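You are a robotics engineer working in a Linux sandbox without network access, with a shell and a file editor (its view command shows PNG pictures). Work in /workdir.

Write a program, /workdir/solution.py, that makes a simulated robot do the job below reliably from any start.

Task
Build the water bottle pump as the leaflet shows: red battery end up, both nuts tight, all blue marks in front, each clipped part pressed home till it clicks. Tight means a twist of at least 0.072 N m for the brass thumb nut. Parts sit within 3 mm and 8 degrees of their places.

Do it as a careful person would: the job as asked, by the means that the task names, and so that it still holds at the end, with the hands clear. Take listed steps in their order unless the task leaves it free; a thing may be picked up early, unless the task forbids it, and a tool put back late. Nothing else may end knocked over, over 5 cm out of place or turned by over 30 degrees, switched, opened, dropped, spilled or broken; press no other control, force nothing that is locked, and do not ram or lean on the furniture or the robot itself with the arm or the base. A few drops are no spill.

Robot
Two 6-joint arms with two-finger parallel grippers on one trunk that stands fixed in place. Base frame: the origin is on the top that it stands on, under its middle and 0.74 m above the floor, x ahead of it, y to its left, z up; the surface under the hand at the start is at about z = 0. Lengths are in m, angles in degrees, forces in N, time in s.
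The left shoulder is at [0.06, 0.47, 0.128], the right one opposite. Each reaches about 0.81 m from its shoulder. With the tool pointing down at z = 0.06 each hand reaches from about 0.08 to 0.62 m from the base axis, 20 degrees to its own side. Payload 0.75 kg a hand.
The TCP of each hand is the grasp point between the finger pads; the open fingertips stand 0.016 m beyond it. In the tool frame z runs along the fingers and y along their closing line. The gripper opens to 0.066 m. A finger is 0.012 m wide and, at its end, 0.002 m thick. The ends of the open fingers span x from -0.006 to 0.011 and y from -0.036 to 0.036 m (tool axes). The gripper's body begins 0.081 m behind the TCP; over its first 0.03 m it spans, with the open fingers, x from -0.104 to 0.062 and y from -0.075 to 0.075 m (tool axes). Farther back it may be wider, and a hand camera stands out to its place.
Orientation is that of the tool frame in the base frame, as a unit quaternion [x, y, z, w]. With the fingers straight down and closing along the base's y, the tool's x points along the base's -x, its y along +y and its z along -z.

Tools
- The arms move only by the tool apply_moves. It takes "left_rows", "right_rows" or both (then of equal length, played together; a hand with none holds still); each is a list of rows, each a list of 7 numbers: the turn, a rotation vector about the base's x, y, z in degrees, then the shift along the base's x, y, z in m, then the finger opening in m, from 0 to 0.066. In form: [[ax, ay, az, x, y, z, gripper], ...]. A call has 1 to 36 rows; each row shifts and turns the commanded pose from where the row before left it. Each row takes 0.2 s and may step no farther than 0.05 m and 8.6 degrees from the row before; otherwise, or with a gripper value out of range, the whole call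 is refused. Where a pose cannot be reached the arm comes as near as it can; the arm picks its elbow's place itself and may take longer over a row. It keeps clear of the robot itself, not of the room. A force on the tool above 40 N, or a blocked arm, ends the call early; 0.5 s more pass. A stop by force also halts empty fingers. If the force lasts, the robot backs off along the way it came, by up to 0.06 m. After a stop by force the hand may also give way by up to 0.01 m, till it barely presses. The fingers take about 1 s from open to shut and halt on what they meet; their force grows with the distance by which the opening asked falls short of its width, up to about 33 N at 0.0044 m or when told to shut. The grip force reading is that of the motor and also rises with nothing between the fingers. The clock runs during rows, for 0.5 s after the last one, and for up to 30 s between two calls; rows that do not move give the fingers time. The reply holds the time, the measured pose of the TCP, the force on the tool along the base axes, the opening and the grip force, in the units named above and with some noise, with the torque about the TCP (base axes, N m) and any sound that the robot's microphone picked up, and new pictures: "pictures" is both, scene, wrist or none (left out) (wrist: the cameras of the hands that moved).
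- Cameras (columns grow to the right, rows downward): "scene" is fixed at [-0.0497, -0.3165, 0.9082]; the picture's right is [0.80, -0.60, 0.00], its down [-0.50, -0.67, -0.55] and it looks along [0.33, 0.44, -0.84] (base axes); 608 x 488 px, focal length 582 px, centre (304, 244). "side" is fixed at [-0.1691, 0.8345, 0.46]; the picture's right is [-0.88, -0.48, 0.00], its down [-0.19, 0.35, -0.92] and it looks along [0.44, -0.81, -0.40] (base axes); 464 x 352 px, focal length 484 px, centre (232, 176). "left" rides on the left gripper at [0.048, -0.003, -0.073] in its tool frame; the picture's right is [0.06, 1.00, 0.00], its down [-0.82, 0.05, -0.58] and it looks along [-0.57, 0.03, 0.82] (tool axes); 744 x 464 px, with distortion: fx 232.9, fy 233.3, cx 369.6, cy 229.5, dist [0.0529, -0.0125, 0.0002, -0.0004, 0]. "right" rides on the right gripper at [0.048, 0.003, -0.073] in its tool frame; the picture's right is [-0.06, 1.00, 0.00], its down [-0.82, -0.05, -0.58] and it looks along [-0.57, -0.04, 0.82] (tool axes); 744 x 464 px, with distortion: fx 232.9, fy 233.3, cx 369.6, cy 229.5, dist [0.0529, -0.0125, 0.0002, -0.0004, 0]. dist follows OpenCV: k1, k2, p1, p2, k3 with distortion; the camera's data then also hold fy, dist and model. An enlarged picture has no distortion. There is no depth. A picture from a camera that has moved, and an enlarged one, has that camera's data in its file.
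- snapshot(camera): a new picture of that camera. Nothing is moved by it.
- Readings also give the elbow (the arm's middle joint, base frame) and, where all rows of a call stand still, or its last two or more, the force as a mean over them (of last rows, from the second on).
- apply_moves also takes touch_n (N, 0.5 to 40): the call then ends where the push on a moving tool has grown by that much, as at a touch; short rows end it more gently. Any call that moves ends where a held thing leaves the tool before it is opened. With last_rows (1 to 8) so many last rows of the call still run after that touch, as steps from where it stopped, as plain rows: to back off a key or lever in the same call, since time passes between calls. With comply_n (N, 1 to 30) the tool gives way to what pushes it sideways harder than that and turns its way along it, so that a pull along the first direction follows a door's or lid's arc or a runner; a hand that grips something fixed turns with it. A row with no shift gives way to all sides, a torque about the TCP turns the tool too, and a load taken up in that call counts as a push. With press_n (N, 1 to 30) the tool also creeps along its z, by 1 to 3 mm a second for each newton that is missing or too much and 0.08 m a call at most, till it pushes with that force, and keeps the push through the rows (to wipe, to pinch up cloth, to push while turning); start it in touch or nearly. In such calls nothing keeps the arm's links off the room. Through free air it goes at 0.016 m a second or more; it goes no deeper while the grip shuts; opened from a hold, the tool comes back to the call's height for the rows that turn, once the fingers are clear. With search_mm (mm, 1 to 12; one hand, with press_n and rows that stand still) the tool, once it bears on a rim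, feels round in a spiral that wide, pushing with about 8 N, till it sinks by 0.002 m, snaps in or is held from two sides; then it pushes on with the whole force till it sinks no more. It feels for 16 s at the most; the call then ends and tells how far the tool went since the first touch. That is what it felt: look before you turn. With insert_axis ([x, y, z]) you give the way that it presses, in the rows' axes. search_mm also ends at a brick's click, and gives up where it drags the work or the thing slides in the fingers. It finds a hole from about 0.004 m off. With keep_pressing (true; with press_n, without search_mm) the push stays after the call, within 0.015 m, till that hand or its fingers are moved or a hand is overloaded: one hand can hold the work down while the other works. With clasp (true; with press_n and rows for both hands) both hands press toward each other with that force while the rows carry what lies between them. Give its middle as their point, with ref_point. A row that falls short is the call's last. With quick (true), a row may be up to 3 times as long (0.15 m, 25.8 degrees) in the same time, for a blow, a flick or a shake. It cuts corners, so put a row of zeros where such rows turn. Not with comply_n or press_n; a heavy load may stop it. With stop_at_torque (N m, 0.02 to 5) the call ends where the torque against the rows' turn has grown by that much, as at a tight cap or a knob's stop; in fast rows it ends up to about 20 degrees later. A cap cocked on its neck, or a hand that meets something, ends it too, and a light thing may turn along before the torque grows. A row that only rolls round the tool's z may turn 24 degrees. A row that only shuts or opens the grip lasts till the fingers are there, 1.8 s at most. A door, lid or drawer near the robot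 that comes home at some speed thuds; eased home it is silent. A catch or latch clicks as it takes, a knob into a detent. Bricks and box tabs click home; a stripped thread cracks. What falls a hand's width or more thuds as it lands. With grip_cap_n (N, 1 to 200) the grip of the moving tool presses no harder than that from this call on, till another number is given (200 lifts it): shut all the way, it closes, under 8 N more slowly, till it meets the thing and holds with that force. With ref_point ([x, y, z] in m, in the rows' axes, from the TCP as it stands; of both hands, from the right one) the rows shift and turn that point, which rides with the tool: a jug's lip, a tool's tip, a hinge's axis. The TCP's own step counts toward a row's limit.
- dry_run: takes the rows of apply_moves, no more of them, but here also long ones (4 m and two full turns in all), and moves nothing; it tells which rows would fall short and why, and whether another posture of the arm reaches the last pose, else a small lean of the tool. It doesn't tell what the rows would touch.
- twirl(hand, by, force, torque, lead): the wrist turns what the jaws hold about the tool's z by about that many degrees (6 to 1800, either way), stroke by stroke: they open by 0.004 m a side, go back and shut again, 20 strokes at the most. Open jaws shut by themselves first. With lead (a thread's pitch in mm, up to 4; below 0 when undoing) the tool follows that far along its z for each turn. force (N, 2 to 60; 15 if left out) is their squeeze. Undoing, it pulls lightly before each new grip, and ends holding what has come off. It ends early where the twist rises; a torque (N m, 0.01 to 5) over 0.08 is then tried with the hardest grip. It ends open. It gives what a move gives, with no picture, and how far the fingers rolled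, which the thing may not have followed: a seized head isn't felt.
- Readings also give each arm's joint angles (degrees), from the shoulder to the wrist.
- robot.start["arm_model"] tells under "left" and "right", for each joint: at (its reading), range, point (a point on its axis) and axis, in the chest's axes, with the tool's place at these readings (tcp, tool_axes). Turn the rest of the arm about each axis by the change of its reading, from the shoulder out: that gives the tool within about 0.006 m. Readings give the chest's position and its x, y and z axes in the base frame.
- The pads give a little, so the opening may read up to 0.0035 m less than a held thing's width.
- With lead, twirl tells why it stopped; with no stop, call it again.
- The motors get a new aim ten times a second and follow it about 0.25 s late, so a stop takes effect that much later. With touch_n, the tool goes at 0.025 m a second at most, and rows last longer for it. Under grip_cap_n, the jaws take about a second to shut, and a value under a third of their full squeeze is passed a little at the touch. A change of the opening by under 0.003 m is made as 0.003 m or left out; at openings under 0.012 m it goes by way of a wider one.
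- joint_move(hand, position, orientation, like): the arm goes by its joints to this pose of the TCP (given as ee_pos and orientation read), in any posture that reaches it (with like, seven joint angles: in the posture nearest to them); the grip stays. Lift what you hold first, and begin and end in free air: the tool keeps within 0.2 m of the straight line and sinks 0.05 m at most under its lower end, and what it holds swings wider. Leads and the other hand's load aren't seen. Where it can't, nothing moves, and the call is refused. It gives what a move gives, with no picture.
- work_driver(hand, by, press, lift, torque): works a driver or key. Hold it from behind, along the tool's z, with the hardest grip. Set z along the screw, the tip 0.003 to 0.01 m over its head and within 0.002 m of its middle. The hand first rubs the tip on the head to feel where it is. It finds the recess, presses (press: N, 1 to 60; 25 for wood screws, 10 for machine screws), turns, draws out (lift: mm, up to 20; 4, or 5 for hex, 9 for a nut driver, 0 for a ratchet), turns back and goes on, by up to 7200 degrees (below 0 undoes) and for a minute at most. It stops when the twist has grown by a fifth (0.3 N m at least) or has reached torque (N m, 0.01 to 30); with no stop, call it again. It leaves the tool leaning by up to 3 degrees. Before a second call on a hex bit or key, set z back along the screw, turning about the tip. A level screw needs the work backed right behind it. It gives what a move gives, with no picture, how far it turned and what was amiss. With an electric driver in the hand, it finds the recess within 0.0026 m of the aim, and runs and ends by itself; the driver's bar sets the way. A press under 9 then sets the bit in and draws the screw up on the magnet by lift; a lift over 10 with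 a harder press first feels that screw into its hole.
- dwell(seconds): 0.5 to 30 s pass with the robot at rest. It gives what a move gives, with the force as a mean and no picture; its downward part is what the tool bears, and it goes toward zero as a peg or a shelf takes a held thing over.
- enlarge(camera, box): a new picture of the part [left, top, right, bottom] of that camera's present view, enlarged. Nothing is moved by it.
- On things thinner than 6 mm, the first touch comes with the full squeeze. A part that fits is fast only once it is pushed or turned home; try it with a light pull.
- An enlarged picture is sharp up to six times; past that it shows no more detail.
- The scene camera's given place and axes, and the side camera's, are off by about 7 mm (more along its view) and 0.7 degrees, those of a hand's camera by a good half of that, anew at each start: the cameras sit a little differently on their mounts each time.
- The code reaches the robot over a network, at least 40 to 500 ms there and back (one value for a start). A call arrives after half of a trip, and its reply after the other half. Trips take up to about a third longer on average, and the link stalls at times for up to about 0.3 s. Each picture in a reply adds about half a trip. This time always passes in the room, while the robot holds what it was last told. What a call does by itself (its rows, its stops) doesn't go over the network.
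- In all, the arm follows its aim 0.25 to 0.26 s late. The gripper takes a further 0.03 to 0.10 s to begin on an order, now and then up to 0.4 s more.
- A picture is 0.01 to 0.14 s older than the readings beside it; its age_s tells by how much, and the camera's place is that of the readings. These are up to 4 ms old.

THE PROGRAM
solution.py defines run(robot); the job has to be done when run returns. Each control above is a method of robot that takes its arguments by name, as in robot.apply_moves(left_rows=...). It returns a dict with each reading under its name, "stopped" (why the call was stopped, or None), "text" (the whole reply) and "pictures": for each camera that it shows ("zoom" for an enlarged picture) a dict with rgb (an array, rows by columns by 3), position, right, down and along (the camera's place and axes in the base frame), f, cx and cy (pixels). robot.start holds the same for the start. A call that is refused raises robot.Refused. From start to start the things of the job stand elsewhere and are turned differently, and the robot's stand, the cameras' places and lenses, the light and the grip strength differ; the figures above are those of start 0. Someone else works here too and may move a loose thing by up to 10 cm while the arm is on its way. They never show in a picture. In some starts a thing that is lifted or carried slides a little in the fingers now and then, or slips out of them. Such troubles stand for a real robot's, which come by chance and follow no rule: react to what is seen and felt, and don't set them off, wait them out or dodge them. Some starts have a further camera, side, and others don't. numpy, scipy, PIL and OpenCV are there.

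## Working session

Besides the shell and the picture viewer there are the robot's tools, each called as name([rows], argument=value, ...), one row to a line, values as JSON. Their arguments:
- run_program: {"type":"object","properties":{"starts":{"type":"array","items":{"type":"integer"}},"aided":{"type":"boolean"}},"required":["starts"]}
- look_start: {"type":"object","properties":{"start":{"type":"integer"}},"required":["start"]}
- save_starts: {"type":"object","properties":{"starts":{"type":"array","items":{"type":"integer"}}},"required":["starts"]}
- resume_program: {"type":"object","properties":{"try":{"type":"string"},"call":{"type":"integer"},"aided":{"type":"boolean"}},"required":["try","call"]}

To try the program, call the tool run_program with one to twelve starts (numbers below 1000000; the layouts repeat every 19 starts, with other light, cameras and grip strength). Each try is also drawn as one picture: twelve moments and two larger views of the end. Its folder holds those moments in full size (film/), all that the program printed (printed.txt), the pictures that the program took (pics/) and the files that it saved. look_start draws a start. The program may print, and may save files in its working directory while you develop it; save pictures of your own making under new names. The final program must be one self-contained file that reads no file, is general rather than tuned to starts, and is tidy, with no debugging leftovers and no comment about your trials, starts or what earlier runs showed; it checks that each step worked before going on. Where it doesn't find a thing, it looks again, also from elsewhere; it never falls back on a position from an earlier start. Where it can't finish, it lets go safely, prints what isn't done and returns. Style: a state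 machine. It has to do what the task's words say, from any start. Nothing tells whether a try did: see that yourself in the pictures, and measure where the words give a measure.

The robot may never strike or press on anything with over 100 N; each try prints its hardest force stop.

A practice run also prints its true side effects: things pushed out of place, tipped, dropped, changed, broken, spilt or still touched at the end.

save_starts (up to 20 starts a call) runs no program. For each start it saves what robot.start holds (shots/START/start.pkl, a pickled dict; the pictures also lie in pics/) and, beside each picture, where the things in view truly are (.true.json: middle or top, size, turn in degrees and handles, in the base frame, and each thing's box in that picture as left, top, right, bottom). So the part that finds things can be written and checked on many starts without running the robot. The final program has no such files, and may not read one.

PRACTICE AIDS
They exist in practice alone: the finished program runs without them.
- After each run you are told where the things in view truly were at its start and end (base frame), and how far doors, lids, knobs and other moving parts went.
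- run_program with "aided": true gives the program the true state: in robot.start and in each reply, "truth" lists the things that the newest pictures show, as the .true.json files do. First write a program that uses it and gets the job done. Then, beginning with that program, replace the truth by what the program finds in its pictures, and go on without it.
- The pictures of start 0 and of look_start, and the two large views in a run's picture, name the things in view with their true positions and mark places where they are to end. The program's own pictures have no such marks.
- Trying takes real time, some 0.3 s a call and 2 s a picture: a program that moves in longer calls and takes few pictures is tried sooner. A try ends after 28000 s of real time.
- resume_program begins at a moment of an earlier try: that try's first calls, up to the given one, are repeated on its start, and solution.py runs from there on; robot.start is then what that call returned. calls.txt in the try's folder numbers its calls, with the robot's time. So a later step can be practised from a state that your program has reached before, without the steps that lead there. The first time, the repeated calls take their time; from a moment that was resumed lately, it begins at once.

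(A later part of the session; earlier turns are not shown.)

```bash
cd /workdir && cat src/k_job.py && cat src/i_handle.py
```

```text
# ---------------------------------------------------------------------------
# The job as a state machine: each state does its work and returns the next state
# ---------------------------------------------------------------------------

class Job(Fitter):
    PATIENCE = 8

    def __init__(self, robot):
        super().__init__(robot)
        self.setbacks, self.trouble, self.last_seen = 0, None, None

    @property
    def part(self):
        """The part that the leaflet asks for next."""
        return next((part for part in self.parts if not part.fitted), None)

    @property
    def holder(self):
        return next((arm for arm in self.arms if arm.part), None)

    def planner(self):
        return Planner(self, self.part, self.seat(self.part))

    def getting_ready(self):
        picture = self.robot.snapshot(camera="scene")["pictures"]["scene"]
        T = board_guesses(View(picture, camera_pose(picture)))[0].T
        self.lay_out(pose(rot(EZ * rotvec(T)[2]), [*T[:2, 3], BOARD_TOP]))
        for arm in self.arms[::-1]:
            self.park(self.other(arm))
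            self.calibrate(arm)
        return self.surveying

    def surveying(self):
        self.survey()
        self.last_seen = self.frame[:3, 3]
        return self.locating

    def locating(self):
        if self.part.T is None:
            self.search(self.part, self.last_seen)
        self.inspect(self.part)
        return self.taking

    def taking(self):
        if shove := self.planner().shove():
            self.shove(self.part, *shove)
            self.setbacks += 0.5
            return self.locating
        if not (touches := self.planner().plan()):
            self.fence(CLOSE_CLUTTER)
            raise Trouble(f"there is no way to bring the {self.part.name} to its seat")
        self.take(self.part, touches[0])
        return self.carrying

    def carrying(self):
        planner = self.planner()
        touch, *later = planner.plan()[1:] or [planner.laying(self.holder)]
        if touch.at_seat:
            self.insert(touch)
            return self.releasing
        self.setbacks += 0.5
        if touch.in_air:
            self.hand_over(touch, later[0])
            return self.carrying
        self.put_down(touch)
        return self.locating

    def releasing(self):
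        arm, part = self.holder, self.part
        if part.kind.pushes:
            self.press(arm, arm.T, FIRM_PUSHES if part.name == "spout" else GRIP_PUSHES)
        self.let_go(arm)
        part.secured = bool(part.kind.pushes) and arm.clicked
        return self.checking

    def checking(self):
        """A part that stays silent under three firm pushes is left as it sits, and reported."""
        part = self.part
        if not self.examine(part) and not part.secured:
            self.setbacks += 1
            return self.locating
        if part.name == "nut":
            return self.screwing
        if not part.kind.pushes or part.secured or part.pushed == 3:
            return self.going_on
        part.pushed += 1
        return self.squaring if part.name == "spout" else self.clipping

    def screwing(self):
        self.part.secured = self.screw_down(self.part)
        if not self.part.secured:
            raise Trouble("the nut does not get tight")
        return self.going_on

    def clipping(self):
        self.part.secured = self.push_home(self.part)
        return self.going_on if self.part.secured else self.checking

    def squaring(self):
        self.square_up(self.part)
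        return self.releasing

    def going_on(self):
        part = self.part
        part.T, part.fitted = self.seat(part), True
        self.setbacks, self.snags, self.doubted, self.last_seen = 0, [], [], self.frame[:3, 3]
        self.fence(CLUTTER)
        return self.locating if self.part else self.finishing

    def finishing(self):
        for arm in self.arms:
            self.park(arm)

    def recovering(self):
        """Get the hands clear, see whether they still hold what they should, and go on from there."""
        if self.last_seen is None:
            return self.getting_ready
        self.snags += [arm.calibration.tool(arm.goal) for arm in self.arms]
        for arm in sorted(self.arms, key=lambda arm: bool(arm.part)):
            arm.wait(1.2 if arm.part else 0.5)
            if arm.part and arm.width < 0.5 * MM:
                self.last_seen, arm.part.T, arm.part = arm.load.middle, None, None
            if self.obstacles(arm=arm).arm_gap(arm, arm.q) < 8 * MM:
                arm.trim *= 0
                arm.relax()
                self.back_off(arm, EZ if arm.part else -arm.T[:3, 2], 0.02)
        if self.holder:
            self.measure_hold(self.holder)
            return self.carrying
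        if not self.part:
            return self.finishing
        place = self.last_seen if self.part.T is None else self.part.middle
        over_seat = norm((place - self.seat(self.part)[:3, 3])[:2]) < 0.045 and place[2] > 0.05
        return self.checking if over_seat else self.locating

    def giving_up(self):
        """Lay down what is held and take the hands away."""
        while arm := self.holder:
            self.put_down(self.planner().laying(arm))
        return self.finishing

    def work(self, state):
        while state and self.setbacks < self.PATIENCE + 4:
            try:
                trace("STATE", state.__name__, self.part and self.part.name, checkpoint(self, state.__name__))
                state = state()
                if self.setbacks >= self.PATIENCE and state not in (None, self.going_on, self.finishing):
                    state = self.giving_up
            except (Trouble, self.robot.Refused, np.linalg.LinAlgError) as trouble:
                trace("TROUBLE", trouble)
                self.setbacks, self.trouble, state = self.setbacks + 1, trouble, self.recovering
        for part in self.parts:
            if part.fitted and part.kind.pushes and not part.secured:
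                print(f"The {part.name} was not heard to click.")
        if self.part:
            print(f"Not finished ({self.trouble}). Not fitted:", ", ".join(part.name for part in self.parts if not part.fitted))


def run(robot):
    job = Job(robot)
    job.work(job.getting_ready)


# ---------------------------------------------------------------------------
# Handling: taking parts up and putting them down
# ---------------------------------------------------------------------------

# By their odds: how far a part may have turned (degrees) and moved (mm) in the fingers, and how far (mm) it is sought.
SLIDES = {1.2: (3, 0.6, 3), 1.15: (0.3, 1.5, 4), 1: (8, 3, 8)}


class Handler(Scout):
    def clear_distance(self, arm, tool, way, least):
        """How far the tool has to go from a pose along a way to be well clear of things, as far as the arm reaches."""
        obstacles, distances = self.obstacles([arm.part], arm), np.r_[least / 2, least + np.arange(0, 0.1, 0.008)]
        joints, room = arm.joints(np.array([shift(*distance * way) @ tool for distance in distances]))
        distances = distances[np.minimum.accumulate(room) > 0]
        gaps = np.array([obstacles.arm_gap(arm, q) for q in joints[:len(distances)]])
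        gaps = np.minimum.accumulate((gaps - 0.08 * distances)[::-1])[::-1] + 0.08 * distances
        return max(zip(np.minimum(gaps, 8 * MM) - 0.03 * distances - (distances < least), distances), default=(0, 0))[1]

    def close_in(self, arm, tool, way, least, stop):
        """Travel to where the hand is clear before a pose, and go on along the way till `stop` is left."""
        self.park(self.other(arm))
        distance = self.clear_distance(arm, tool, -way, least)
        self.travel(arm, [arm.joints(shift(*-distance * way) @ tool)[0]])
        stops = np.linspace(max(distance - 0.008, stop), stop, 1 + max(0, int((distance - stop + 0.006) / 0.018)))
        arm.approach(tool, way, stops / MM)

    def back_off(self, arm, way, least):
        arm.slide(self.clear_distance(arm, arm.T, way, least) * way, free=False)

    def take(self, part, touch):
        """Grip a part, after a last look whether it is still there, and lift it or have the other hand let go."""
        arm, giver, grasp, part.T = touch.arm, self.other(touch.arm), touch.grasp, touch.T
        arm.opening, way = touch.opening, touch.tool[:3, 2]
        self.close_in(arm, touch.tool, way, STANDOFF, 0.024)
        view = arm.view(ball(part.middle, part.shape.radius + 6 * MM))
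        fit = fit_part([view], part.shape, part.T, spread_of(0.3, 0.4), 2 * MM, self.screens(arm, [part]))
        trace("last look", part.name, fit.score, fit.count, twist_between(part.T, fit.T) / UNITS)
        keep([view], "last", part.name, fit.T)
        if fit.score > 0.3:
            part.T = fit.T
        elif fit.count > 25:
            raise Trouble(f"the {part.name} has been moved")
        goal = part.T @ grasp.T
        arm.approach(goal, way, [15, 9, 4, 0])
        for _ in range(3):
            if (apply(goal, FINGERTIP) - apply(arm.T, FINGERTIP)) @ way > 0.8 * MM:
                arm.approach(goal, way, [-0.4])
        arm.relax()
        arm.grip(0)
        trace("gripped", arm.width / MM, grasp.width / MM, arm.reply[arm.name + "_grip_force"])
        if arm.width < 0.5 * MM or abs(arm.width - grasp.width + MM) > 3.2 * MM:
            arm.grip(touch.opening)
            self.back_off(arm, -way, 0.02)
            raise Trouble(f"the fingers missed the {part.name}")
        # The closing fingers centre the part and square it up; the rest of the hand's offset stays.
        offset = twist_between(shift(*FINGERTIP), inv(arm.T) @ goal @ shift(*FINGERTIP)) * [0, 1, 0, 1, 0, 1]
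        arm.part, arm.grasp = part, grasp
        arm.hold = nudged(shift(*FINGERTIP), offset) @ shift(*-FINGERTIP) @ inv(grasp.T)
        if giver.part:
            self.let_go(giver)
        else:
            self.back_off(arm, EZ, 0.02)
        self.measure_hold(arm)

    def measure_hold(self, arm, views=()):
        """Find how the part sits in the fingers, where it may have slid; views of the other hand have the last word."""
        part = arm.part
        if arm.width < 0.5 * MM:
            raise Trouble(f"the {part.name} has slipped out of the fingers")
        own = arm.view(ball(arm.load.middle, part.shape.radius + 7 * MM))
        askew, lever = 5 if arm.grasp.is_pinch else 1, arm.load.middle - apply(arm.T, FINGERTIP - 4 * MM * EZ)
        fits = [fit_part([own], part.shape, arm.load.T, spread_of([askew, turned, askew / 2], [moved, 0.3, moved], arm.T[:3, :3], lever),
                         reach * MM, [], guesses=4 * reach) for turned, moved, reach in SLIDES.values()]
        merits = np.array([odds * merit(fit) for odds, fit in zip(SLIDES, fits)])
        if views:
            screens = self.screens(self.other(arm), [])
            fits = [max((fit_part(views[::way], part.shape, fit.T, spread_of(1.5, 1.2), 5 * MM, screens, guesses=6) for way in (1, -1)),
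                        key=merit) for fit in fits]
            merits *= [merit(fit) for fit in fits]
        fit = fits[merits.argmax()]
        trace("gauge" if views else "hold", part.name, merits / merits[0], fit.score, fit.count, twist_between(arm.hold, inv(arm.T) @ fit.T) / UNITS, arm.width / MM)
        keep([*views, own], "gauge" if views else "hold", part.name, fit.T)
        arm.hold = inv(arm.T) @ fit.T

    def let_go(self, arm):
        """Open the fingers so that they have as much room inside as outside, and draw the hand back."""
        obstacles, way = self.obstacles([arm.part], arm), [arm.T @ shift(z=-back * MM) for back in (4, 12, 24)]

        def merit_of(opening):
            gap = min(obstacles.hand_gap(T, opening, 0.01) for T in way)
            return min(gap, (opening - arm.width) / 2) + 0.1 * opening

        arm.relax()
        arm.grip(max(np.clip(arm.width + np.array([6, 9, 13, 20]) * MM, 0.013, WIDE_OPEN), key=merit_of))
        if arm.part:
            arm.part.T, arm.part = arm.load.T, None
        self.back_off(arm, -arm.T[:3, 2], 0.02)

    def sink(self, arm, point, place):
        """Lower a point of the tool toward a place till it bears on something; tell how far above the place that is."""
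        step, free = 4 * MM, None
        while True:
            miss = place - apply(arm.T, point)
            arm.slide(-step * EZ, 0.03, np.r_[0, 0, 0, miss[:2], 0], point, free=False)
            height = apply(arm.T, point)[2] - place[2]
            advance = -miss[2] - height
            free = arm.force[2] if free is None else free
            trace("  sink", step / MM, (apply(arm.T, point) - place) / MM, arm.force, arm.heard)
            if height < -2.5 * MM or arm.force[2] > free + 8 or advance < 1.2 * MM and step > 6 * MM:
                return height
            step = 6.5 * MM if advance < 1.2 * MM else np.clip(min(1.5 * advance, height), 4 * MM, 9 * MM)

    def put_down(self, touch):
        arm = touch.arm
        self.close_in(arm, touch.tool, -EZ, 0.02, 0.012)
        self.measure_hold(arm)
        goal = touch.T @ inv(arm.hold)
        arm.approach(goal, -EZ, [8, 5, 2])
        self.sink(arm, FINGERTIP, apply(goal, FINGERTIP))
        self.let_go(arm)

    def shove(self, part, touch, move, T):
        arm, start = touch.arm, part.T
        arm.opening = touch.opening
        self.close_in(arm, touch.tool, touch.tool[:3, 2], STANDOFF, 0)
        part.T = T
        arm.approach(shift(*move) @ start @ touch.grasp.T, unit(move), np.linspace(norm(move) / MM, 0, 2 + int(norm(move) / 0.02)))
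        self.back_off(arm, -arm.T[:3, 2], 0.02)

    def hand_over(self, given, taken):
        giver, part = given.arm, given.arm.part
        self.park(taken.arm)
        self.travel(giver, [giver.joints(given.tool)[0]])
        self.measure_hold(giver, self.close_ups(taken.arm, giver.load, giver.load.middle, part.shape.radius + 0.012, steep=False))
        taken.T = giver.load.T
        self.take(part, taken)
```

```bash
cd /workdir && cat src/h_plan.py && cat src/c_tkinds.py
```

```text
# ---------------------------------------------------------------------------
# Planning: which hand takes a part how, and where it has to be put down on the way
# ---------------------------------------------------------------------------

STANDOFF, HEADROOM = 0.032, 0.014
SPINS = np.array([turn(EZ, spin) for spin in range(0, 360, 15)])
MEETINGS = np.vstack([shift(*spot) @ attitudes(0, 20, 40, 65, 90)[k::2] @ pose(DOWN)
                      for k, spot in enumerate([(0.27, 0.03, 0.28), (0.3, 0.12, 0.31)])])
SHOVE_STEP = 0.012
HERE, SEAT = 0, 1


def tilts(tools):
    return np.arccos(np.clip(-tools[..., 2, 2], -1, 1)) / (45 * DEG)


def posture_costs(arm, tools):
    """What speaks against tool poses: their tilt, and a lack of room for the joints."""
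    lowest = (tools[..., 2, :3] @ np.vstack(PALM).T).min(-1) + tools[..., 2, 3]
    room = np.zeros_like(lowest)
    possible = (lowest > 4 * MM) & (tilts(tools) < 1.6)
    if possible.any():
        room[possible] = arm.joints(tools[possible])[1]
    return np.where(room > 3 * DEG, 0.3 * tilts(tools) ** 2 + np.exp(-np.abs(room) / (9 * DEG)), np.inf)


def hands_gap(given, taken):
    """The room between a hand that holds a part and the hand that comes to take it."""
    giver = Body(hand_hulls(round(given.width / MM + 8)), given.T)
    takers = [Body(hand_hulls(round(taken.width / MM + 14)), taken.T @ shift(z=-back)) for back in (0, 0.015, 0.03)]
    return min(one.distance(apply(other.T, other.shape.points)).min()
               for taker in takers for one, other in itertools.permutations((giver, taker)))


@dataclass
class Touch:
    """A hand on a part whose pose is T, and how wide the hand opens there."""
    arm: Arm
    grasp: Grasp
    T: np.ndarray
    at_seat: bool = False
    in_air: bool = False
    opening: float = 0.0

    @property
    def tool(self):
        return self.T @ self.grasp.T


class Planner:
    """The cheapest chain of grasps from where a part is to its seat; room is only checked along promising chains.

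    Costs are kept for each station (a pose of the part), pair (an arm with a grasp) and spin (a symmetry of the part)."""

    REGRASP = 0.9

    def __init__(self, cell, part, seat):
        self.cell, self.part, self.obstacles = cell, part, cell.obstacles([part])
        holder = next((arm for arm in cell.arms if arm.part is part), None)
        grounded = [holder.load.T if holder else part.T, seat, *self.rests([turn(EY, tilt) for tilt in part.kind.rests])]
        self.stations = np.array([*grounded, *(MEETINGS @ shift(*-part.shape.middle) if part.kind.passed else ())])
        self.in_air = np.arange(len(self.stations)) >= len(grounded)
        self.spins = SPINS if part.kind.round else SHELL_TURNS[:1 + (part.name == "shell" and not part.mark_seen)]
        self.grasps = ([replace(holder.grasp, T=inv(holder.hold), cost=0)] if holder else []) + part.kind.grasps
        self.pairs = list(itertools.product(cell.arms, self.grasps))
        self.takers = np.flatnonzero([grasp.final for _, grasp in self.pairs])
        self.clashes = np.array([[0 if giver is not taker and taken.final and not given.final else np.inf
                                  for taker, taken in self.pairs] for giver, given in self.pairs])
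        self.costs, self.checked = self.rough_costs(np.arange(len(self.stations))), {}
        if holder:
            held = cell.arms.index(holder) * len(self.grasps)
            self.costs[HERE], self.costs[:, len(self.grasps) - held] = np.inf, np.inf
            self.costs[HERE, held, 0], self.checked[HERE, held, 0] = 0, None

    def rests(self, ways_up):
        """Poses in which the part could be put down, each of some ways up, at a few free spots."""
        frame, shape, spots = self.cell.frame, self.part.shape, []
        grid = apply(frame, level_grid((-0.21, 0.08), (-0.24, 0.25), 0.015))
        gaps = norm((grid[:, None] - self.obstacles.cells)[..., :2]).min(1)
        stretch = np.max([norm((grid - arm.chain.shoulder)[:, :2]) for arm in self.cell.arms], axis=0)
        for spot in grid[np.argsort(0.4 * stretch - np.minimum(gaps, shape.radius + 0.04) + 0.3 * np.abs(grid[:, 0] - 0.25))]:
            heights = {floor_height(frame, point) for point in ball(spot, 0.5 * shape.radius + 0.008)}
            if len(heights) == 1 and all(norm(spot - other) > 0.06 for other in spots):
                spots.append(np.r_[spot[:2], heights.pop()])
            if len(spots) == 7:
                break
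        for way_up in ways_up:
            for yaw in range(0, 1 if self.part.kind.round and way_up[2, 2] == 1 else 360, 20):
                T = turn(EZ, yaw) @ way_up @ shift(*-shape.middle)
                T = shift(z=-apply(T, shape.hull)[:, 2].min()) @ T
                yield from (shift(*spot) @ T for spot in spots)

    def laying(self, arm):
        """A touch at which the part that an arm holds comes down on a free spot, as flat as the hand can lay it."""
        shape, ways_up = self.part.shape, {}
        for T in attitudes(0, 15, 30, 45, 60) @ pose(arm.hold[:3, :3]):
            ways_up.setdefault(tuple(T[2, :3].round(2)), T)
        for T in self.rests(sorted(ways_up.values(), key=lambda T: ((shape.middle - shape.hull) @ T[2, :3]).max())):
            touch = Touch(arm, self.grasps[0], T)
            if posture_costs(arm, touch.tool[None])[0] < 1 and self.is_free(T) and self.extra_cost(touch) < 1:
                return touch
        raise Trouble(f"there is no room to lay the {self.part.name} down")

    def rough_costs(self, stations):
        """The costs at some stations before the room round the hand is checked."""
        holds, costs, final, pinch = map(np.array, zip(*((grasp.T, grasp.cost, grasp.final, grasp.is_pinch) for grasp in self.grasps)))
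        tools = self.stations[stations, None, None] @ self.spins @ holds[:, None]
        barred = np.outer(stations == SEAT, ~final) | np.outer(self.in_air[stations], pinch)
        costs = np.where(barred, np.inf, costs)[..., None] + (stations == SEAT)[:, None, None] * tilts(tools) ** 2
        for snag in self.cell.snags:
            costs += 0.7 * np.exp(-(((tools - snag) / [0.5, 0.5, 0.5, 0.06]) ** 2).sum((-1, -2)))
        return np.hstack([costs + posture_costs(arm, tools) for arm in self.cell.arms])

    def extra_cost(self, touch):
        """What the lack of room round a touch adds to its cost; this also chooses its opening."""
        arm, tool, obstacles = touch.arm, touch.tool, self.obstacles
        back, up = (0.02, HEADROOM + self.part.kind.entry * MM) if touch.at_seat else (STANDOFF, STANDOFF)
        if touch.at_seat and arm.part and touch.grasp is self.grasps[0]:
            tool, up = shift(z=2.5 * MM) @ tool, up - 2.5 * MM
        way = np.array([shift(z=2 * MM) @ tool, *(T for t in (0.5, 1) for T in (tool @ shift(z=-t * back), shift(z=t * up) @ tool))])
        q, room = arm.joints(way)
        if room.min() < 2 * DEG or obstacles.forearm_gap(arm, q[0]) < 0:
            return np.inf
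        best = np.inf
        for margin in np.array([3] if touch.at_seat else [7, 4.5, 2.5]) * MM:
            opening = float(np.clip(touch.grasp.width + 2 * margin, 0.013, WIDE_OPEN))
            margin = (opening - touch.grasp.width) / 2
            if 2 * np.exp(-margin / (2 * MM)) < best and obstacles.hand_gap(tool, opening, MM) > 0:
                gaps = np.array([obstacles.hand_gap(T, opening, 0.012) for T in way])
                cost = 2 * np.exp(-min(margin, gaps[0] + MM, *gaps[1:]) / (2 * MM)) + 0.2 * np.exp(-gaps / (5 * MM)).sum()
                if gaps.min() > 0.7 * MM and cost < best:
                    best, touch.opening = cost, opening
        return max(0, best - (0.5 if touch.at_seat else 0.15))

    def is_free(self, T):
        return self.obstacles.body_gap(Body(self.part.shape, shift(z=4 * MM) @ T), 4 * MM) > 2.5 * MM

    def check(self, station, pair, spin):
        touch = Touch(*self.pairs[pair], self.stations[station] @ self.spins[spin], station == SEAT, self.in_air[station])
        self.checked[station, pair, spin] = touch
        if station > SEAT and not self.is_free(touch.T):
            self.costs[station] = np.inf
        else:
            self.costs[station, pair, spin] += self.extra_cost(touch)

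    def cheapest(self):
        """The cost of the cheapest chain, and the stations and pairs along it."""
        edges = self.costs.min(2)
        meetings = self.in_air & np.isfinite(edges[:, self.takers] + edges[SEAT, self.takers]).any(1)
        passing = ((edges + edges[SEAT])[meetings][:, None, self.takers] + self.clashes[:, self.takers]).min(2)
        to_go, steps = edges[SEAT], []
        for _ in range(3):
            offers = edges + np.where(self.in_air[:, None], edges[SEAT], to_go)
            via = edges + offers.min(1)[:, None] + self.REGRASP
            via[meetings] = edges[meetings] + passing + self.REGRASP
            via[HERE], via[SEAT] = np.inf, edges[SEAT]
            to_go = via.min(0)
            steps.insert(0, (via, offers))
        pair = (edges[HERE] + to_go).argmin()
        cost, chain = edges[HERE, pair] + to_go[pair], [(HERE, pair)]
        for via, offers in steps:
            station = via[:, pair].argmin()
            if station == SEAT:
                break
            chain.append((station, pair))
            pair = (offers[station] + (self.clashes[pair] if self.in_air[station] else 0)).argmin()
            chain.append((station, pair))
        return cost, chain + [(SEAT, pair)]

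    def plan(self):
        """The touches along the cheapest way, taking hold and letting go in turn; none if there is no way."""
        while True:
            cost, chain = self.cheapest()
            if np.isinf(cost):
                trace("plan", self.part.name, cost)
                return []
            keys = [(station, pair, self.costs[station, pair].argmin()) for station, pair in chain]
            unchecked = [key for key in keys if key not in self.checked]
            passing = tuple(pair for station, pair in chain if self.in_air[station])
            if passing and hands_gap(*(self.pairs[pair][1] for pair in passing)) < 4.5 * MM:
                self.clashes[passing] = np.inf
            elif not unchecked:
                trace("plan", self.part.name, cost, *(describe(self.checked[key]) for key in keys))
                return [self.checked[key] for key in keys]
            for key in unchecked:
                self.check(*key)

    def taking_cost(self, T, limit):
        """The least cost, up to a limit, of taking the part from a pose."""
        self.stations[HERE] = T
        costs = self.rough_costs(np.array([HERE]))[0]
        for pair, spin in zip(*np.unravel_index(costs.argsort(None), costs.shape)):
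            if costs[pair, spin] < limit:
                limit = min(limit, costs[pair, spin] + self.extra_cost(Touch(*self.pairs[pair], T @ self.spins[spin])))
        return limit

    def pusher(self, contact, move):
        """A touch behind a point of the part from which the fingertips can push that point by a move, or None."""
        start, points, way = self.part.T, apply(self.part.T, self.part.shape.points), unit(move)
        tools = shift(*contact) @ STEEP[STEEP[:, :3, 2] @ way > -0.1] @ shift(*-FINGERTIP)
        moves = np.array([shift(*mark * way) for mark in np.linspace(norm(move), -0.02, 5)])
        choices = [(cost, arm, tool) for arm in self.cell.arms
                   for cost, tool in zip(posture_costs(arm, moves[:, None] @ tools).max(0), tools) if cost < 1]
        for _, arm, tool in sorted(choices, key=lambda choice: choice[0] - choice[2][:3, 2] @ way + 0.5 * abs(choice[2][:3, 1] @ way)):
            touches = [Touch(arm, Grasp(inv(start) @ tool, 0, 0, False), move @ start) for move in moves]
            if all(self.extra_cost(touch) < 1.2 for touch in touches):
                if Body(hand_hulls(14), touches[-1].tool).distance(points).min() > 4 * MM:
                    return touches[-1]
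        return None

    def pushed(self, way, aside):
        """The point of contact, its move and the part's pose, step by step, for a push that may pass `aside` of its middle."""
        T, points = self.part.T, apply(self.part.T, self.part.shape.points)
        levers = points - points.mean(0)
        lever = levers[np.argmin(levers @ way + 3 * norm(np.cross(levers, way) - aside * EZ) + (levers[:, 2] < -MM))]
        contact, inertia = points.mean(0) + lever * [1, 1, 0.75], (levers[:, :2] ** 2).mean() + norm(lever[:2]) ** 2
        for length in np.arange(1, 10) * SHOVE_STEP:
            spin = rot(EZ * SHOVE_STEP * np.cross(lever, way)[2] / inertia * (aside != 0))
            T = shift(*contact + length * way) @ pose(spin) @ shift(*-contact - (length - SHOVE_STEP) * way) @ T
            lever = spin @ lever
            if not self.is_free(T):
                return
            yield contact, length * way, T

    def shove(self):
        """The touch, the move and the new pose for pushing a low part to where it is much easier to take, or None."""
        start, shape, found = self.part.T, self.part.shape, None
        *width, height = np.ptp(apply(start, shape.hull), axis=0)
        best = self.taking_cost(start, 4) - 1.2 if height < max(width) else 0
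        level = unit(max(start[:3, 1:3].T * [1, 1, 0], key=norm))
        for aside, slant, quarter in itertools.product((0, -0.45, 0.45), (0, -18, 18, -36, 36), range(4)):
            for contact, move, T in self.pushed(rot(EZ * (90 * quarter + slant) * DEG) @ level, aside * shape.radius):
                drop = np.ptp([floor_height(self.cell.frame, point) for point in (self.part.middle, *ball(apply(T, shape.middle), 0.01))])
                effort = 6 * norm(move) + 0.01 * abs(slant) + 60 * drop
                if effort < best and (cost := effort + self.taking_cost(T, best - effort)) < best - 0.01:
                    if touch := self.pusher(contact, move + 5 * MM * unit(move)):
                        best, found = cost, (touch, move + 5 * MM * unit(move), T)
        if found:
            trace("shove", self.part.name, best, found[1] / MM, twist_between(start, found[2])[2] / DEG, describe(found[0]))
        return found


FINGERTIP = np.array([2.5, 0, 15.7]) * MM
DOWN = np.diag([-1.0, 1.0, -1.0])


@dataclass(eq=False)
class Grasp:
    """The tool's pose in a part's frame; only a `final` grasp will do for fitting the part."""
    T: np.ndarray
    width: float
    cost: float
    final: bool

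    @property
    def is_pinch(self):
        return self.width < 5.5 * MM


def grasps(point, width, bites, pitches, facings=(0,), final=True, offset=2, axis=EZ, cost=0.0):
    """Grasps of a point (mm) on an axis that the fingertips pass by each bite, pitched either way about the closing line."""
    return [Grasp(pose(swing(EZ, axis), np.array(point) * MM) @ turn(EZ, facing) @ turn(EY, pitch) @ pose(DOWN)
                  @ shift(-offset * MM, 0, bite * MM - FINGERTIP[2]), width * MM, cost + 0.25 * rank, final)
            for rank, bite in enumerate(bites) for facing in facings for pitch in sorted({*pitches, *np.negative(pitches)})]


def pinches(*settings):
    """Grasps of the shell's wall at its round sides, each by its pitch and the fingertips' x and depth (mm).

    They go only so deep that the inner finger, which widens toward its root, stays clear of the rim."""
    return [Grasp(way_round @ shift(0, 44.5 * MM, SHELL.high[2]) @ turn(EZ, facing) @ shift(x * MM, 0, -depth * MM)
                  @ turn(EY, pitch) @ pose(DOWN) @ shift(*-FINGERTIP), 5 * MM, 0.12 * rank, False)
            for rank, (pitch, x, depth) in enumerate(settings) for facing in (0, 180) for way_round in SHELL_TURNS]


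@dataclass(eq=False)
class Kind:
    """What there is to know of a kind of part.

    `cue` is the paint that gives it away (None: only its edges do), `tilts` are the ways in which it may be found,
    `rests` those in which it may be put down, and `entry` is how far above its seat (mm) it first meets the pump.
    A part that clips in has `pushes`, the ways of setting the fingertips on it.
    Some parts can be `passed` from hand to hand."""
    shape: Shape
    cue: str
    tilts: tuple
    rests: tuple
    entry: float
    grasps: list
    pushes: list = ()
    round: bool = True
    passed: bool = False


def pushes(height, opening, facings=(0,)):
    return grasps((0, 0, height), opening, (0,), (0, 10), facings, offset=2.5)


def asides(heights, width, bites, ends=None):
    """Grasps for turning a round part over or getting it out of a corner: at each height, or else by its ends."""
    choices = [grasp for rank, height in enumerate(heights)
               for grasp in grasps((0, 0, height), width, bites, TURNING, final=False, cost=0.3 * (rank > 0))]
    if ends:
        choices += grasps((0, 0, np.mean(ends)), np.ptp(ends), (2, -2), (0,), (0, 180), final=False, axis=EY, cost=0.3)
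    return choices


FLATS, BROADSIDES = (90, 270), (0, 15, 35, 145, 165, 180, 195, 215, 325, 345)
UPRIGHT, TURNING = (0, 15, 30, 45), (40, 50, 70, 90, 110, 130, 140, 165)
KINDS = dict(
    valve=Kind(VALVE, "red", (0, 25, 90, 180), (0, 90), 6.1, grasps((0, 0, 9.5), 15, (3,), UPRIGHT) + asides((6,), 15, (3,))),
    battery=Kind(BATTERY, "red", (0, 90, 180), (0, 90), 14,
                 grasps((0, 0, 54), 17.8, (7, 3.5), UPRIGHT) + asides((32, 16, 48), 17.8, (4,))),
    head=Kind(HEAD, "cream", (0, 25, 90, 155, 180), (0, 90), 8.5,
              grasps((0, 0, 13), 26, (7, 4), UPRIGHT) + asides((11,), 26, (7, 3), (0, 22.1)), pushes(22.1, 16)),
    motor=Kind(MOTOR, None, (0, 90, 180), (90,), 5.4,
               grasps((0, 0, 26), 24, (7, 4), UPRIGHT) + asides((22, 13, 31), 24, (6, 3), (0, 38.8)), pushes(38.8, 13)),
    spacer=Kind(SPACER, None, (0, 90), (0, 90), 77,
                grasps((0, 0, 57), 11.9, (7, 3), (0, 15, 30)) + asides((45, 22), 11.9, (3.5, 2))),
    circuit=Kind(CIRCUIT, "green", (0,), (0,), 10,
                 grasps((0, 0, 0.8), 40.1, (7, 0.5), (0, 15), FLATS)
                 + grasps((0, 0, 6), 13.8, (3,), (0, 20), (0, 180), final=False), round=False),
    nut=Kind(NUT, "brass", (0, 90), (0,), 8.5,
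             grasps((0, 0, 6), 14.5, (4,), (0,), offset=0) + grasps((0, 0, 6.5), 14.5, (3, 1.5), (0, 20, 40, 50), final=False)),
    shell=Kind(SHELL, "dark", (0, -90), (0, 180), 85,
               grasps((0, 0, 82), 57, (7,), UPRIGHT, FLATS) + grasps((0, 0, 14), 57, (7,), (135, 150), FLATS, final=False)
               + pinches((-40, 7.5, 7.4), (30, -7, 6.7), (-46, 7.9, 5.3), (38, -7.6, 4), (-54, 9.5, 3), (46, -9.8, 2.4)),
               pushes(94.4, 64, (56, 124, 236, 304)), round=False, passed=True),
    lid=Kind(LID, "dark", (0, 180), (0,), 5.9, grasps((0, 0, 12), 57, (2.5,), (0, 15, 30), FLATS), pushes(18, 34, FLATS),
             round=False),
    spout=Kind(SPOUT, None, (0, 90, -90), (90, -90), 7,
               grasps((0, 0, 31), 6.9, (4,), (0, 15, 30), (90,)) + grasps((0, 0, 31), 6.9, (4,), (0, 15, 30), (270,), cost=0.3)
               + grasps((0, 0, 32), 6.9, (4,), (45,), FLATS)
               + grasps((0, 0, 13), 14.7, (4.5, 3), (90, 105, 120), BROADSIDES, final=False)
               + grasps((0, 38, 46.3), 6.9, (3.5, 1.8), (45, 65, 85, 125), BROADSIDES, final=False, axis=SPOUT_ARM),
               grasps((0, 0, 30), 6.9, (4,), (0,), FLATS, offset=0), round=False, passed=True),
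    ring=Kind(RING, "sky", (0, 25, 90), (0,), 8.3, grasps((0, 0, 5), 32, (3, 1.8), UPRIGHT)),
    key=Kind(KEY, None, (0, 30, 90, 180), (0,), 5.5, grasps((0, 0, 10), 23.5, (2.5, 1.5), UPRIGHT), pushes(14, 13)))

# The leaflet's steps: each part and its seat in the base's frame.
STEPS = [("valve", 11, 41), ("battery", -15.5, 40.1), ("head", 11, 46.5), ("motor", 11, 63.2), ("spacer", 34, 39.95),
         ("spacer", -34, 39.95), ("circuit", 0, 107.4), ("nut", 34, 109), ("nut", -34, 109), ("shell", 0, 33.95),
         ("lid", 0, 122.45), ("spout", 26, 141.45), ("ring", -16, 140.45), ("key", -16, 143.25)]


@dataclass(eq=False)
class Part(Body):
    """A part of the kit; its pose is None while it is not known."""
    name: str
    seat: np.ndarray
    pushed: int = 0
    strokes: int = 0
    secured: bool = False
    fitted: bool = False
    mark_seen: bool = False

    @property
    def kind(self):
        return KINDS[self.name]
```

```bash
cd /workdir && cat src/g_find.py
```

```text
# ---------------------------------------------------------------------------
# Finding loose parts
# ---------------------------------------------------------------------------

# The cues in the order of search, each with the size of its spots.
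CUES = {"green": 0.04, "red": 0.015, "sky": 0.03, "brass": 0.014, "cream": 0.024, "dark": 0.056, None: 0.024}
WORK_AREA = Hulls(lofted((-9, -330, 185, -480, 375), (25, -330, 185, -480, 375)))
CLUTTER_POINTS = [Hulls(zone).points for zone in CLUTTER]
STANDS = [points[points[:, 2] < 0.12] for points in (Hulls(zone).points for zone in TRUNK)]


def floor_height(frame, point):
    """The height of the board or, beside it, of the table."""
    return frame[2, 3] - BOARD_TOP * (BOARD.distance(apply(inv(frame), [point]) * [1, 1, 0])[0] > 1 * MM)


def floor_scale(view, frame):
    """Pixels per metre on the board in the middle of a view."""
    return view.f * view.ray(complex(*view.clear.shape[::-1]) / 2)[2] / (frame[2, 3] - view.eye[2])


def silhouette(view, bodies, margin):
    """A mask of the bodies, wider by so many pixels."""
    mask = np.zeros_like(view.clear)
    for body in bodies:
        for solid in body.shape.solids:
            corners = apply(solid.at, solid.rims[0]) if solid.rims.size else solid.box
            cv2.fillConvexPoly(mask, view.outline(apply(body.T, corners)), 1)
    return cv2.dilate(mask, np.ones((3 + 2 * int(margin),) * 2))


def unexplained(view, cue, frame, known):
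    """How much each pixel of the work area shows of a paint or, without one, of edges, apart from the known bodies."""
    free, scale = np.zeros_like(view.clear), floor_scale(view, frame)
    cv2.fillConvexPoly(free, view.outline(apply(frame, WORK_AREA.points)), 1)
    for points in [apply(frame, zone) for zone in CLUTTER_POINTS] + STANDS:
        cv2.fillConvexPoly(free, view.outline(points), 0)
    free *= cv2.erode(view.clear, np.ones((7, 7))) * (1 - silhouette(view, known[1:], 1.5 * MM * scale))
    if cue:
        return free * likeness(log_colour(cv2.blur(view.rgb, (3, 3))) - view.grey, cue).astype(np.float32)
    rims = apply(frame @ BOARD.solids[0].at, BOARD.solids[0].rims[0]).reshape(2, -1, 3)
    cv2.polylines(free, [view.outline(rim) for rim in rims], True, 0, 4 + int(1.5 * MM * scale))
    return cv2.dilate(free * (norm(view.levels[0]) > 0.6), np.ones((1 + int(1.2 * MM * scale),) * 2))


def clues(marks, size):
    """Strengths and pixels of the spots, about so many pixels wide, where the marks are densest."""
    density, found = cv2.GaussianBlur(marks[::2, ::2], (0, 0), 0.19 * size), []
    while len(found) < 5 and density.max() > 0.2:
        row, column = np.unravel_index(density.argmax(), density.shape)
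        found.append((density.max(), 2 * complex(column, row)))
        cv2.circle(density, (int(column), int(row)), int(0.6 * size), 0, -1)
    return found


def explained_share(view, marks, pixel, body):
    """How much of the patch of marks at a pixel a body accounts for."""
    scale = view.scale(body.middle)
    labels = cv2.connectedComponents(np.uint8(cv2.GaussianBlur(marks, (0, 0), 4 * MM * scale) > 0.17))[1]
    patch = marks * (labels == labels[int(pixel.imag), int(pixel.real)])
    return (patch * silhouette(view, [body], 2 * MM * scale)).sum() / (patch.sum() + 1)


def placings(kind, frame, view, ray):
    """Scores and poses of ways in which the kind could lie with its telling paint on the ray."""
    shape = kind.shape
    anchors = [shape.points[shape.paints == kind.cue].mean(0)] if kind.cue else [
        part.mean(0) for part in np.array_split(shape.points, int(1 + shape.radius / 0.02))]
    reach = 4 * MM + (0.45 if kind.cue in (None, "dark") else 0.25) * shape.radius
    for tilt in kind.tilts:
        yaws = 1 if kind.round and tilt % 180 == 0 else int(np.clip(shape.radius / 0.0012, 12, 36))
        for yaw in np.arange(yaws) * 360 / yaws:
            edges = None
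            for anchor in anchors:
                T = turn(EZ, yaw) @ turn(EY, tilt) @ shift(*-anchor)
                height, place = -apply(T, shape.hull)[:, 2].min(), frame[:3, 3]
                for _ in range(2):
                    place = view.eye + ray * (floor_height(frame, place) + height - view.eye[2]) / ray[2]
                T = shift(*place) @ T
                if edges is None:
                    edges, origin = visible_edges(view, [Body(shape, T)], most=80, border=300), T[:3, 3]
                if edges.shape[1] > 8:
                    for score, move in best_shifts(view, edges[0] + T[:3, 3] - origin, edges[1], reach):
                        yield score * edges.shape[1] ** 0.2, shift(*(move - ray * move[2] / ray[2])) @ T


def fit_part(views, shape, T, spread, reach, others, **options):
    """Fit a part about its middle; the score tells how well both its edges and its paints match."""
    middle = shift(*shape.middle)
    fit = fit_bodies(views, [Body(shape, T)], T @ middle, spread, reach, others, **options)
    fit.T = fit.T @ inv(middle)
    fit.score *= paint_match(views, Body(shape, fit.T), others) ** 0.7
    return fit


def ranged(views, shape, T, ray):
    """T moved along a ray to where the views agree with it best."""
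    steps, scores = np.arange(-0.022, 0.012, 0.001), 0
    for view in views:
        points, tangents = visible_edges(view, [Body(shape, T)], most=110, border=300)
        if len(points):
            edges = view.blurred(0.5 * MM * view.scale(T[:3, 3]))
            scores += response(edges, *view.trace(points + steps[:, None, None] * ray, tangents)).mean(1)
    return shift(*steps[np.argmax(scores - 2 * np.abs(steps))] * ray) @ T


def merit(fit):
    """A fit's worth beside fits of other shapes or poses: the more edges it explains, the better."""
    return fit.score * (fit.count / fit.views) ** 0.25


def recognise(views, kind, frame, known, ray):
    """The best fit of the kind to what the first view shows along the ray; the other views have to agree."""
    shape, view = kind.shape, views[0]
    starts = sorted(placings(kind, frame, view, ray), key=lambda start: -start[0])[:16]
    starts.sort(key=lambda start: -start[0] * (0.2 + paint_match([view], Body(shape, start[1]))))
    best = Fit(None, 0.0, 0, None)
    for _, T in starts[:6]:
        middle = apply(T, shape.middle)
        seconds = [other for other in views[1:] if other.shows(ball(middle, 0.4 * shape.radius)).all()][:2]
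        near = [body for body in known[1:] if any(in_line(body, other.eye, middle, shape.radius) for other in (view, *seconds))]
        fit = fit_part([view], shape, T, spread_of(7, [6, 6, 4]), 0.15 * shape.radius, near, tries=2, guesses=12)
        if seconds and fit.score > 0.6 * best.score + 0.1:
            T = ranged(seconds, shape, fit.T, unit(middle - view.eye))
            fit = fit_part([view, *seconds], shape, T, spread_of(10, 6), 0, near)
        best = max(best, fit, key=merit)
    return best


def settled(views, shape, fit, others):
    """The fit again, but level, if the part as good as lies or stands level."""
    up = fit.T[2, :3]
    level = unit(up * (np.abs(up) > 0.12))
    if shape is SPOUT or angle(up, level) < 1e-3:
        return fit
    T = shift(*apply(fit.T, shape.middle)) @ pose(fit.T[:3, :3] @ swing(level, up)) @ shift(*-shape.middle)
    again = fit_part(views, shape, T, spread_of([0.02, 0.02, 2], 1), 0, others)
    return again if again.score > 0.93 * fit.score else fit


def in_line(body, eye, target, radius):
    """Whether a body may hide some of a ball round the target."""
    ray = unit(target - eye)
    along = np.clip((body.middle - eye) @ ray, 0, norm(target - eye))
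    return norm(body.middle - eye - along * ray) < body.shape.radius + radius


TILES = [(x, y, 0) for y, way in ((0.26, 1), (0, -1), (-0.26, 1)) for x in (-0.19, -0.04, 0.11)[::way]]
SLANTS = [EZ, *(rot(EZ * way * DEG) @ unit(np.array([-0.5, 0, 1])) for way in (0, 120, 240))]


class Scout(Cell):
    """A cell that can find its parts."""

    def nearest_arm(self, target):
        return min(self.arms, key=lambda arm: norm(target - arm.chain.shoulder))

    def look(self, arm, target, radius, distance, cost, leans=STEEP):
        """A view of a ball round the target; `cost` rates the camera's attitudes and its directions from the target."""
        self.park(self.other(arm))
        obstacles = self.obstacles(arm=arm)
        for farther in (0, 0.04, 0.1):
            poses, q = self.viewpoints(arm, target, distance + farther, leans)
            costs = cost(poses[:, :3, :3], unit((poses @ arm.calibration.mount)[:, :3, 3] - target))
            q = q[np.argsort(costs + 0.15 * np.abs(q - arm.q).max(1))[:150]]
            if self.travel(arm, (goal for goal in q if obstacles.arm_gap(arm, goal) > 0.012), must=farther == 0.1):
                return arm.view(ball(target, radius))

    def overlook(self, target, slant=EZ):
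        """A wide view of the table round the target."""
        return self.look(self.nearest_arm(target), target, 0.105, 0.38,
                         lambda R, ways: 2 * norm(ways - slant) - 0.7 * np.abs(R[:, 1, 1]))

    def is_doubted(self, place):
        return any(norm(place - old) < 0.02 for old in self.doubted)

    def identify(self, views, choosy=True):
        """Give the missing parts the poses that best explain spots in the views; if `choosy`, not at doubted places."""
        keep(views, "identify", [(p.name, p.T) for p in self.parts], self.frame)
        for cue, size in CUES.items():
            tried = []
            while len(tried) < 12 and (missing := {part.name: part for part in self.missing() if part.kind.cue == cue}):
                known = self.bodies()
                marks = {view: unexplained(view, cue, self.frame, known) for view in views}
                spots = [(strength * view.centrality(pixel), view, pixel) for view in views
                         for strength, pixel in clues(marks[view], size * floor_scale(view, self.frame))
                         if not any(view is old and abs(pixel - old_pixel) < 25 for old, old_pixel in tried)]
                if not spots:
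                    break
                _, view, pixel = max(spots, key=lambda spot: spot[0])
                tried.append((view, pixel))
                ordered, rated = sorted(views, key=lambda other: other is not view), []
                for part in missing.values():
                    fit = recognise(ordered, part.kind, self.frame, known, view.ray(pixel))
                    if fit.score > 0.2 and not (choosy and fit.score < 0.55 and self.is_doubted(apply(fit.T, part.shape.middle))):
                        share = explained_share(view, marks[view], pixel, Body(part.shape, fit.T))
                        trace("identify", part.name, fit.score, fit.views, share, fit.T[:3, 3] / MM)
                        fit.score *= 0.6 + 0.4 * share
                        rated.append((merit(fit) * (1 + share), fit, part))
                if rated:
                    _, fit, part = max(rated, key=lambda rating: rating[0])
                    if fit.score > 0.32:
                        trace("identified", part.name)
                        part.T, part.mark_seen = fit.T, False

    def missing(self):
        return [part for part in self.parts if part.T is None]

    def survey(self):
        self.identify([self.overlook(apply(self.frame, tile)) for tile in TILES])
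        self.fence(CLUTTER)

    def search(self, part, focus):
        """Look for a missing part, from the focus outward and then again from other sides."""
        tiles = sorted(apply(self.frame, TILES), key=lambda tile: norm(tile - focus))
        for slant in SLANTS:
            for target in [focus * [1, 1, 0], *tiles]:
                self.identify([self.overlook(target, slant)], choosy=slant is SLANTS[0])
                if part.T is not None:
                    return
        raise Trouble(f"the {part.name} is nowhere to be seen")

    def screens(self, arm, without):
        """What may hide things from an arm's camera."""
        return [self.other(arm).hand, *(body for body in self.bodies()[1:] if body not in without)]

    def close_ups(self, arm, body, target, radius, steep=True):
        """Two views, from well apart, of a ball round the target, with as little as may be hiding the body."""
        leans, slope = (STEEP, 0.83) if steep else (SHALLOW, 0.45)
        screens = [other for other in self.screens(arm, [body]) if norm(other.middle - body.middle) < other.shape.radius + 0.1]
        points = apply(body.T, body.shape.hull[::len(body.shape.hull) // 9])
        views = []

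        def cost(R, ways):
            eyes, spots = np.repeat(target + 0.25 * ways, len(points), axis=0), np.tile(points, (len(ways), 1))
            hidden = np.zeros(len(spots), bool)
            for screen in screens:
                hidden |= screen.hides(spots, eyes)
            return (3 * hidden.reshape(len(ways), -1).mean(1) + 1.5 * np.abs(ways[:, 2] - slope)
                    + sum(2.2 * np.maximum(0.83 - norm(np.cross(ways, unit(view.eye - target))), 0) for view in views))

        for _ in range(2):
            views.append(self.look(arm, target, radius, 0.11 + 1.6 * radius, cost, leans))
        return views

    def inspect(self, part):
        """Measure a loose part's pose closely, anew if it is off the pictures' middle; seek it if it is not there at all."""
        others = self.bodies([part])
        for _ in range(3):
            middle, arm = part.middle, self.nearest_arm(part.middle)
            views = self.close_ups(arm, part, middle, part.shape.radius + 0.012)
            fits = [fit_part(views, part.shape, part.T, spread_of(10, 4), 6 * MM, others[1:], guesses=12),
                    *(recognise(views[::way], part.kind, self.frame, others, unit(middle - views[::way][0].eye)) for way in (1, -1))]
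            fit = settled(views, part.shape, max(fits, key=lambda fit: merit(fit) * fit.views ** 0.25), others[1:])
            trace("inspect", part.name, fit.score, np.array([f.score for f in fits]), (apply(fit.T, part.shape.middle) - middle) / MM, fit.T[2, :3])
            keep(views, "inspect", part.name, fit.T)
            if fit.score < (0.28 if self.is_doubted(middle) else 0.4):
                part.T, self.doubted = None, [*self.doubted, middle]
                self.search(part, middle)
                raise Trouble(f"the {part.name} was not where it was expected")
            part.T = fit.T
            if fit.views == 2 and norm(part.middle - middle) < 0.015:
                break
        if part.name == "shell":
            self.find_mark(arm, part, views)

    def find_mark(self, arm, part, views):
        """The shell looks the same four ways round but for its blue mark, which may be underneath if it lies."""
        sides, part.mark_seen = [side for side in (part.T, part.T @ turn(EZ, 180)) if side[2, 0] < 0.5], False
        for aside, side in itertools.product((0, 40, -40), sides):
            outward = -side[:3, 0]
            face = part.middle + SHELL.high[0] * outward
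            view = max(views, key=lambda view: unit(view.eye - face) @ outward)
            if aside or unit(view.eye - face) @ outward < 0.3:
                slant = unit(rot(EZ * aside * DEG) @ outward + EZ)
                view = self.look(arm, face, 0.07, 0.25, lambda R, ways: 2 * norm(ways - slant))
            for T in (side, side @ SHELL_TURNS[1]):
                blue = likeness(view.colours(apply(T, SHELL_MARK)), "blue").mean()
                trace("mark", blue, unit(view.eye - face) @ outward)
                keep([view], "mark", part.name, T)
                if blue > 0.3:
                    part.T, part.mark_seen = T, True
                    return
            if len(sides) == 1:
                return
        raise Trouble("the shell's blue mark is not to be seen")
```

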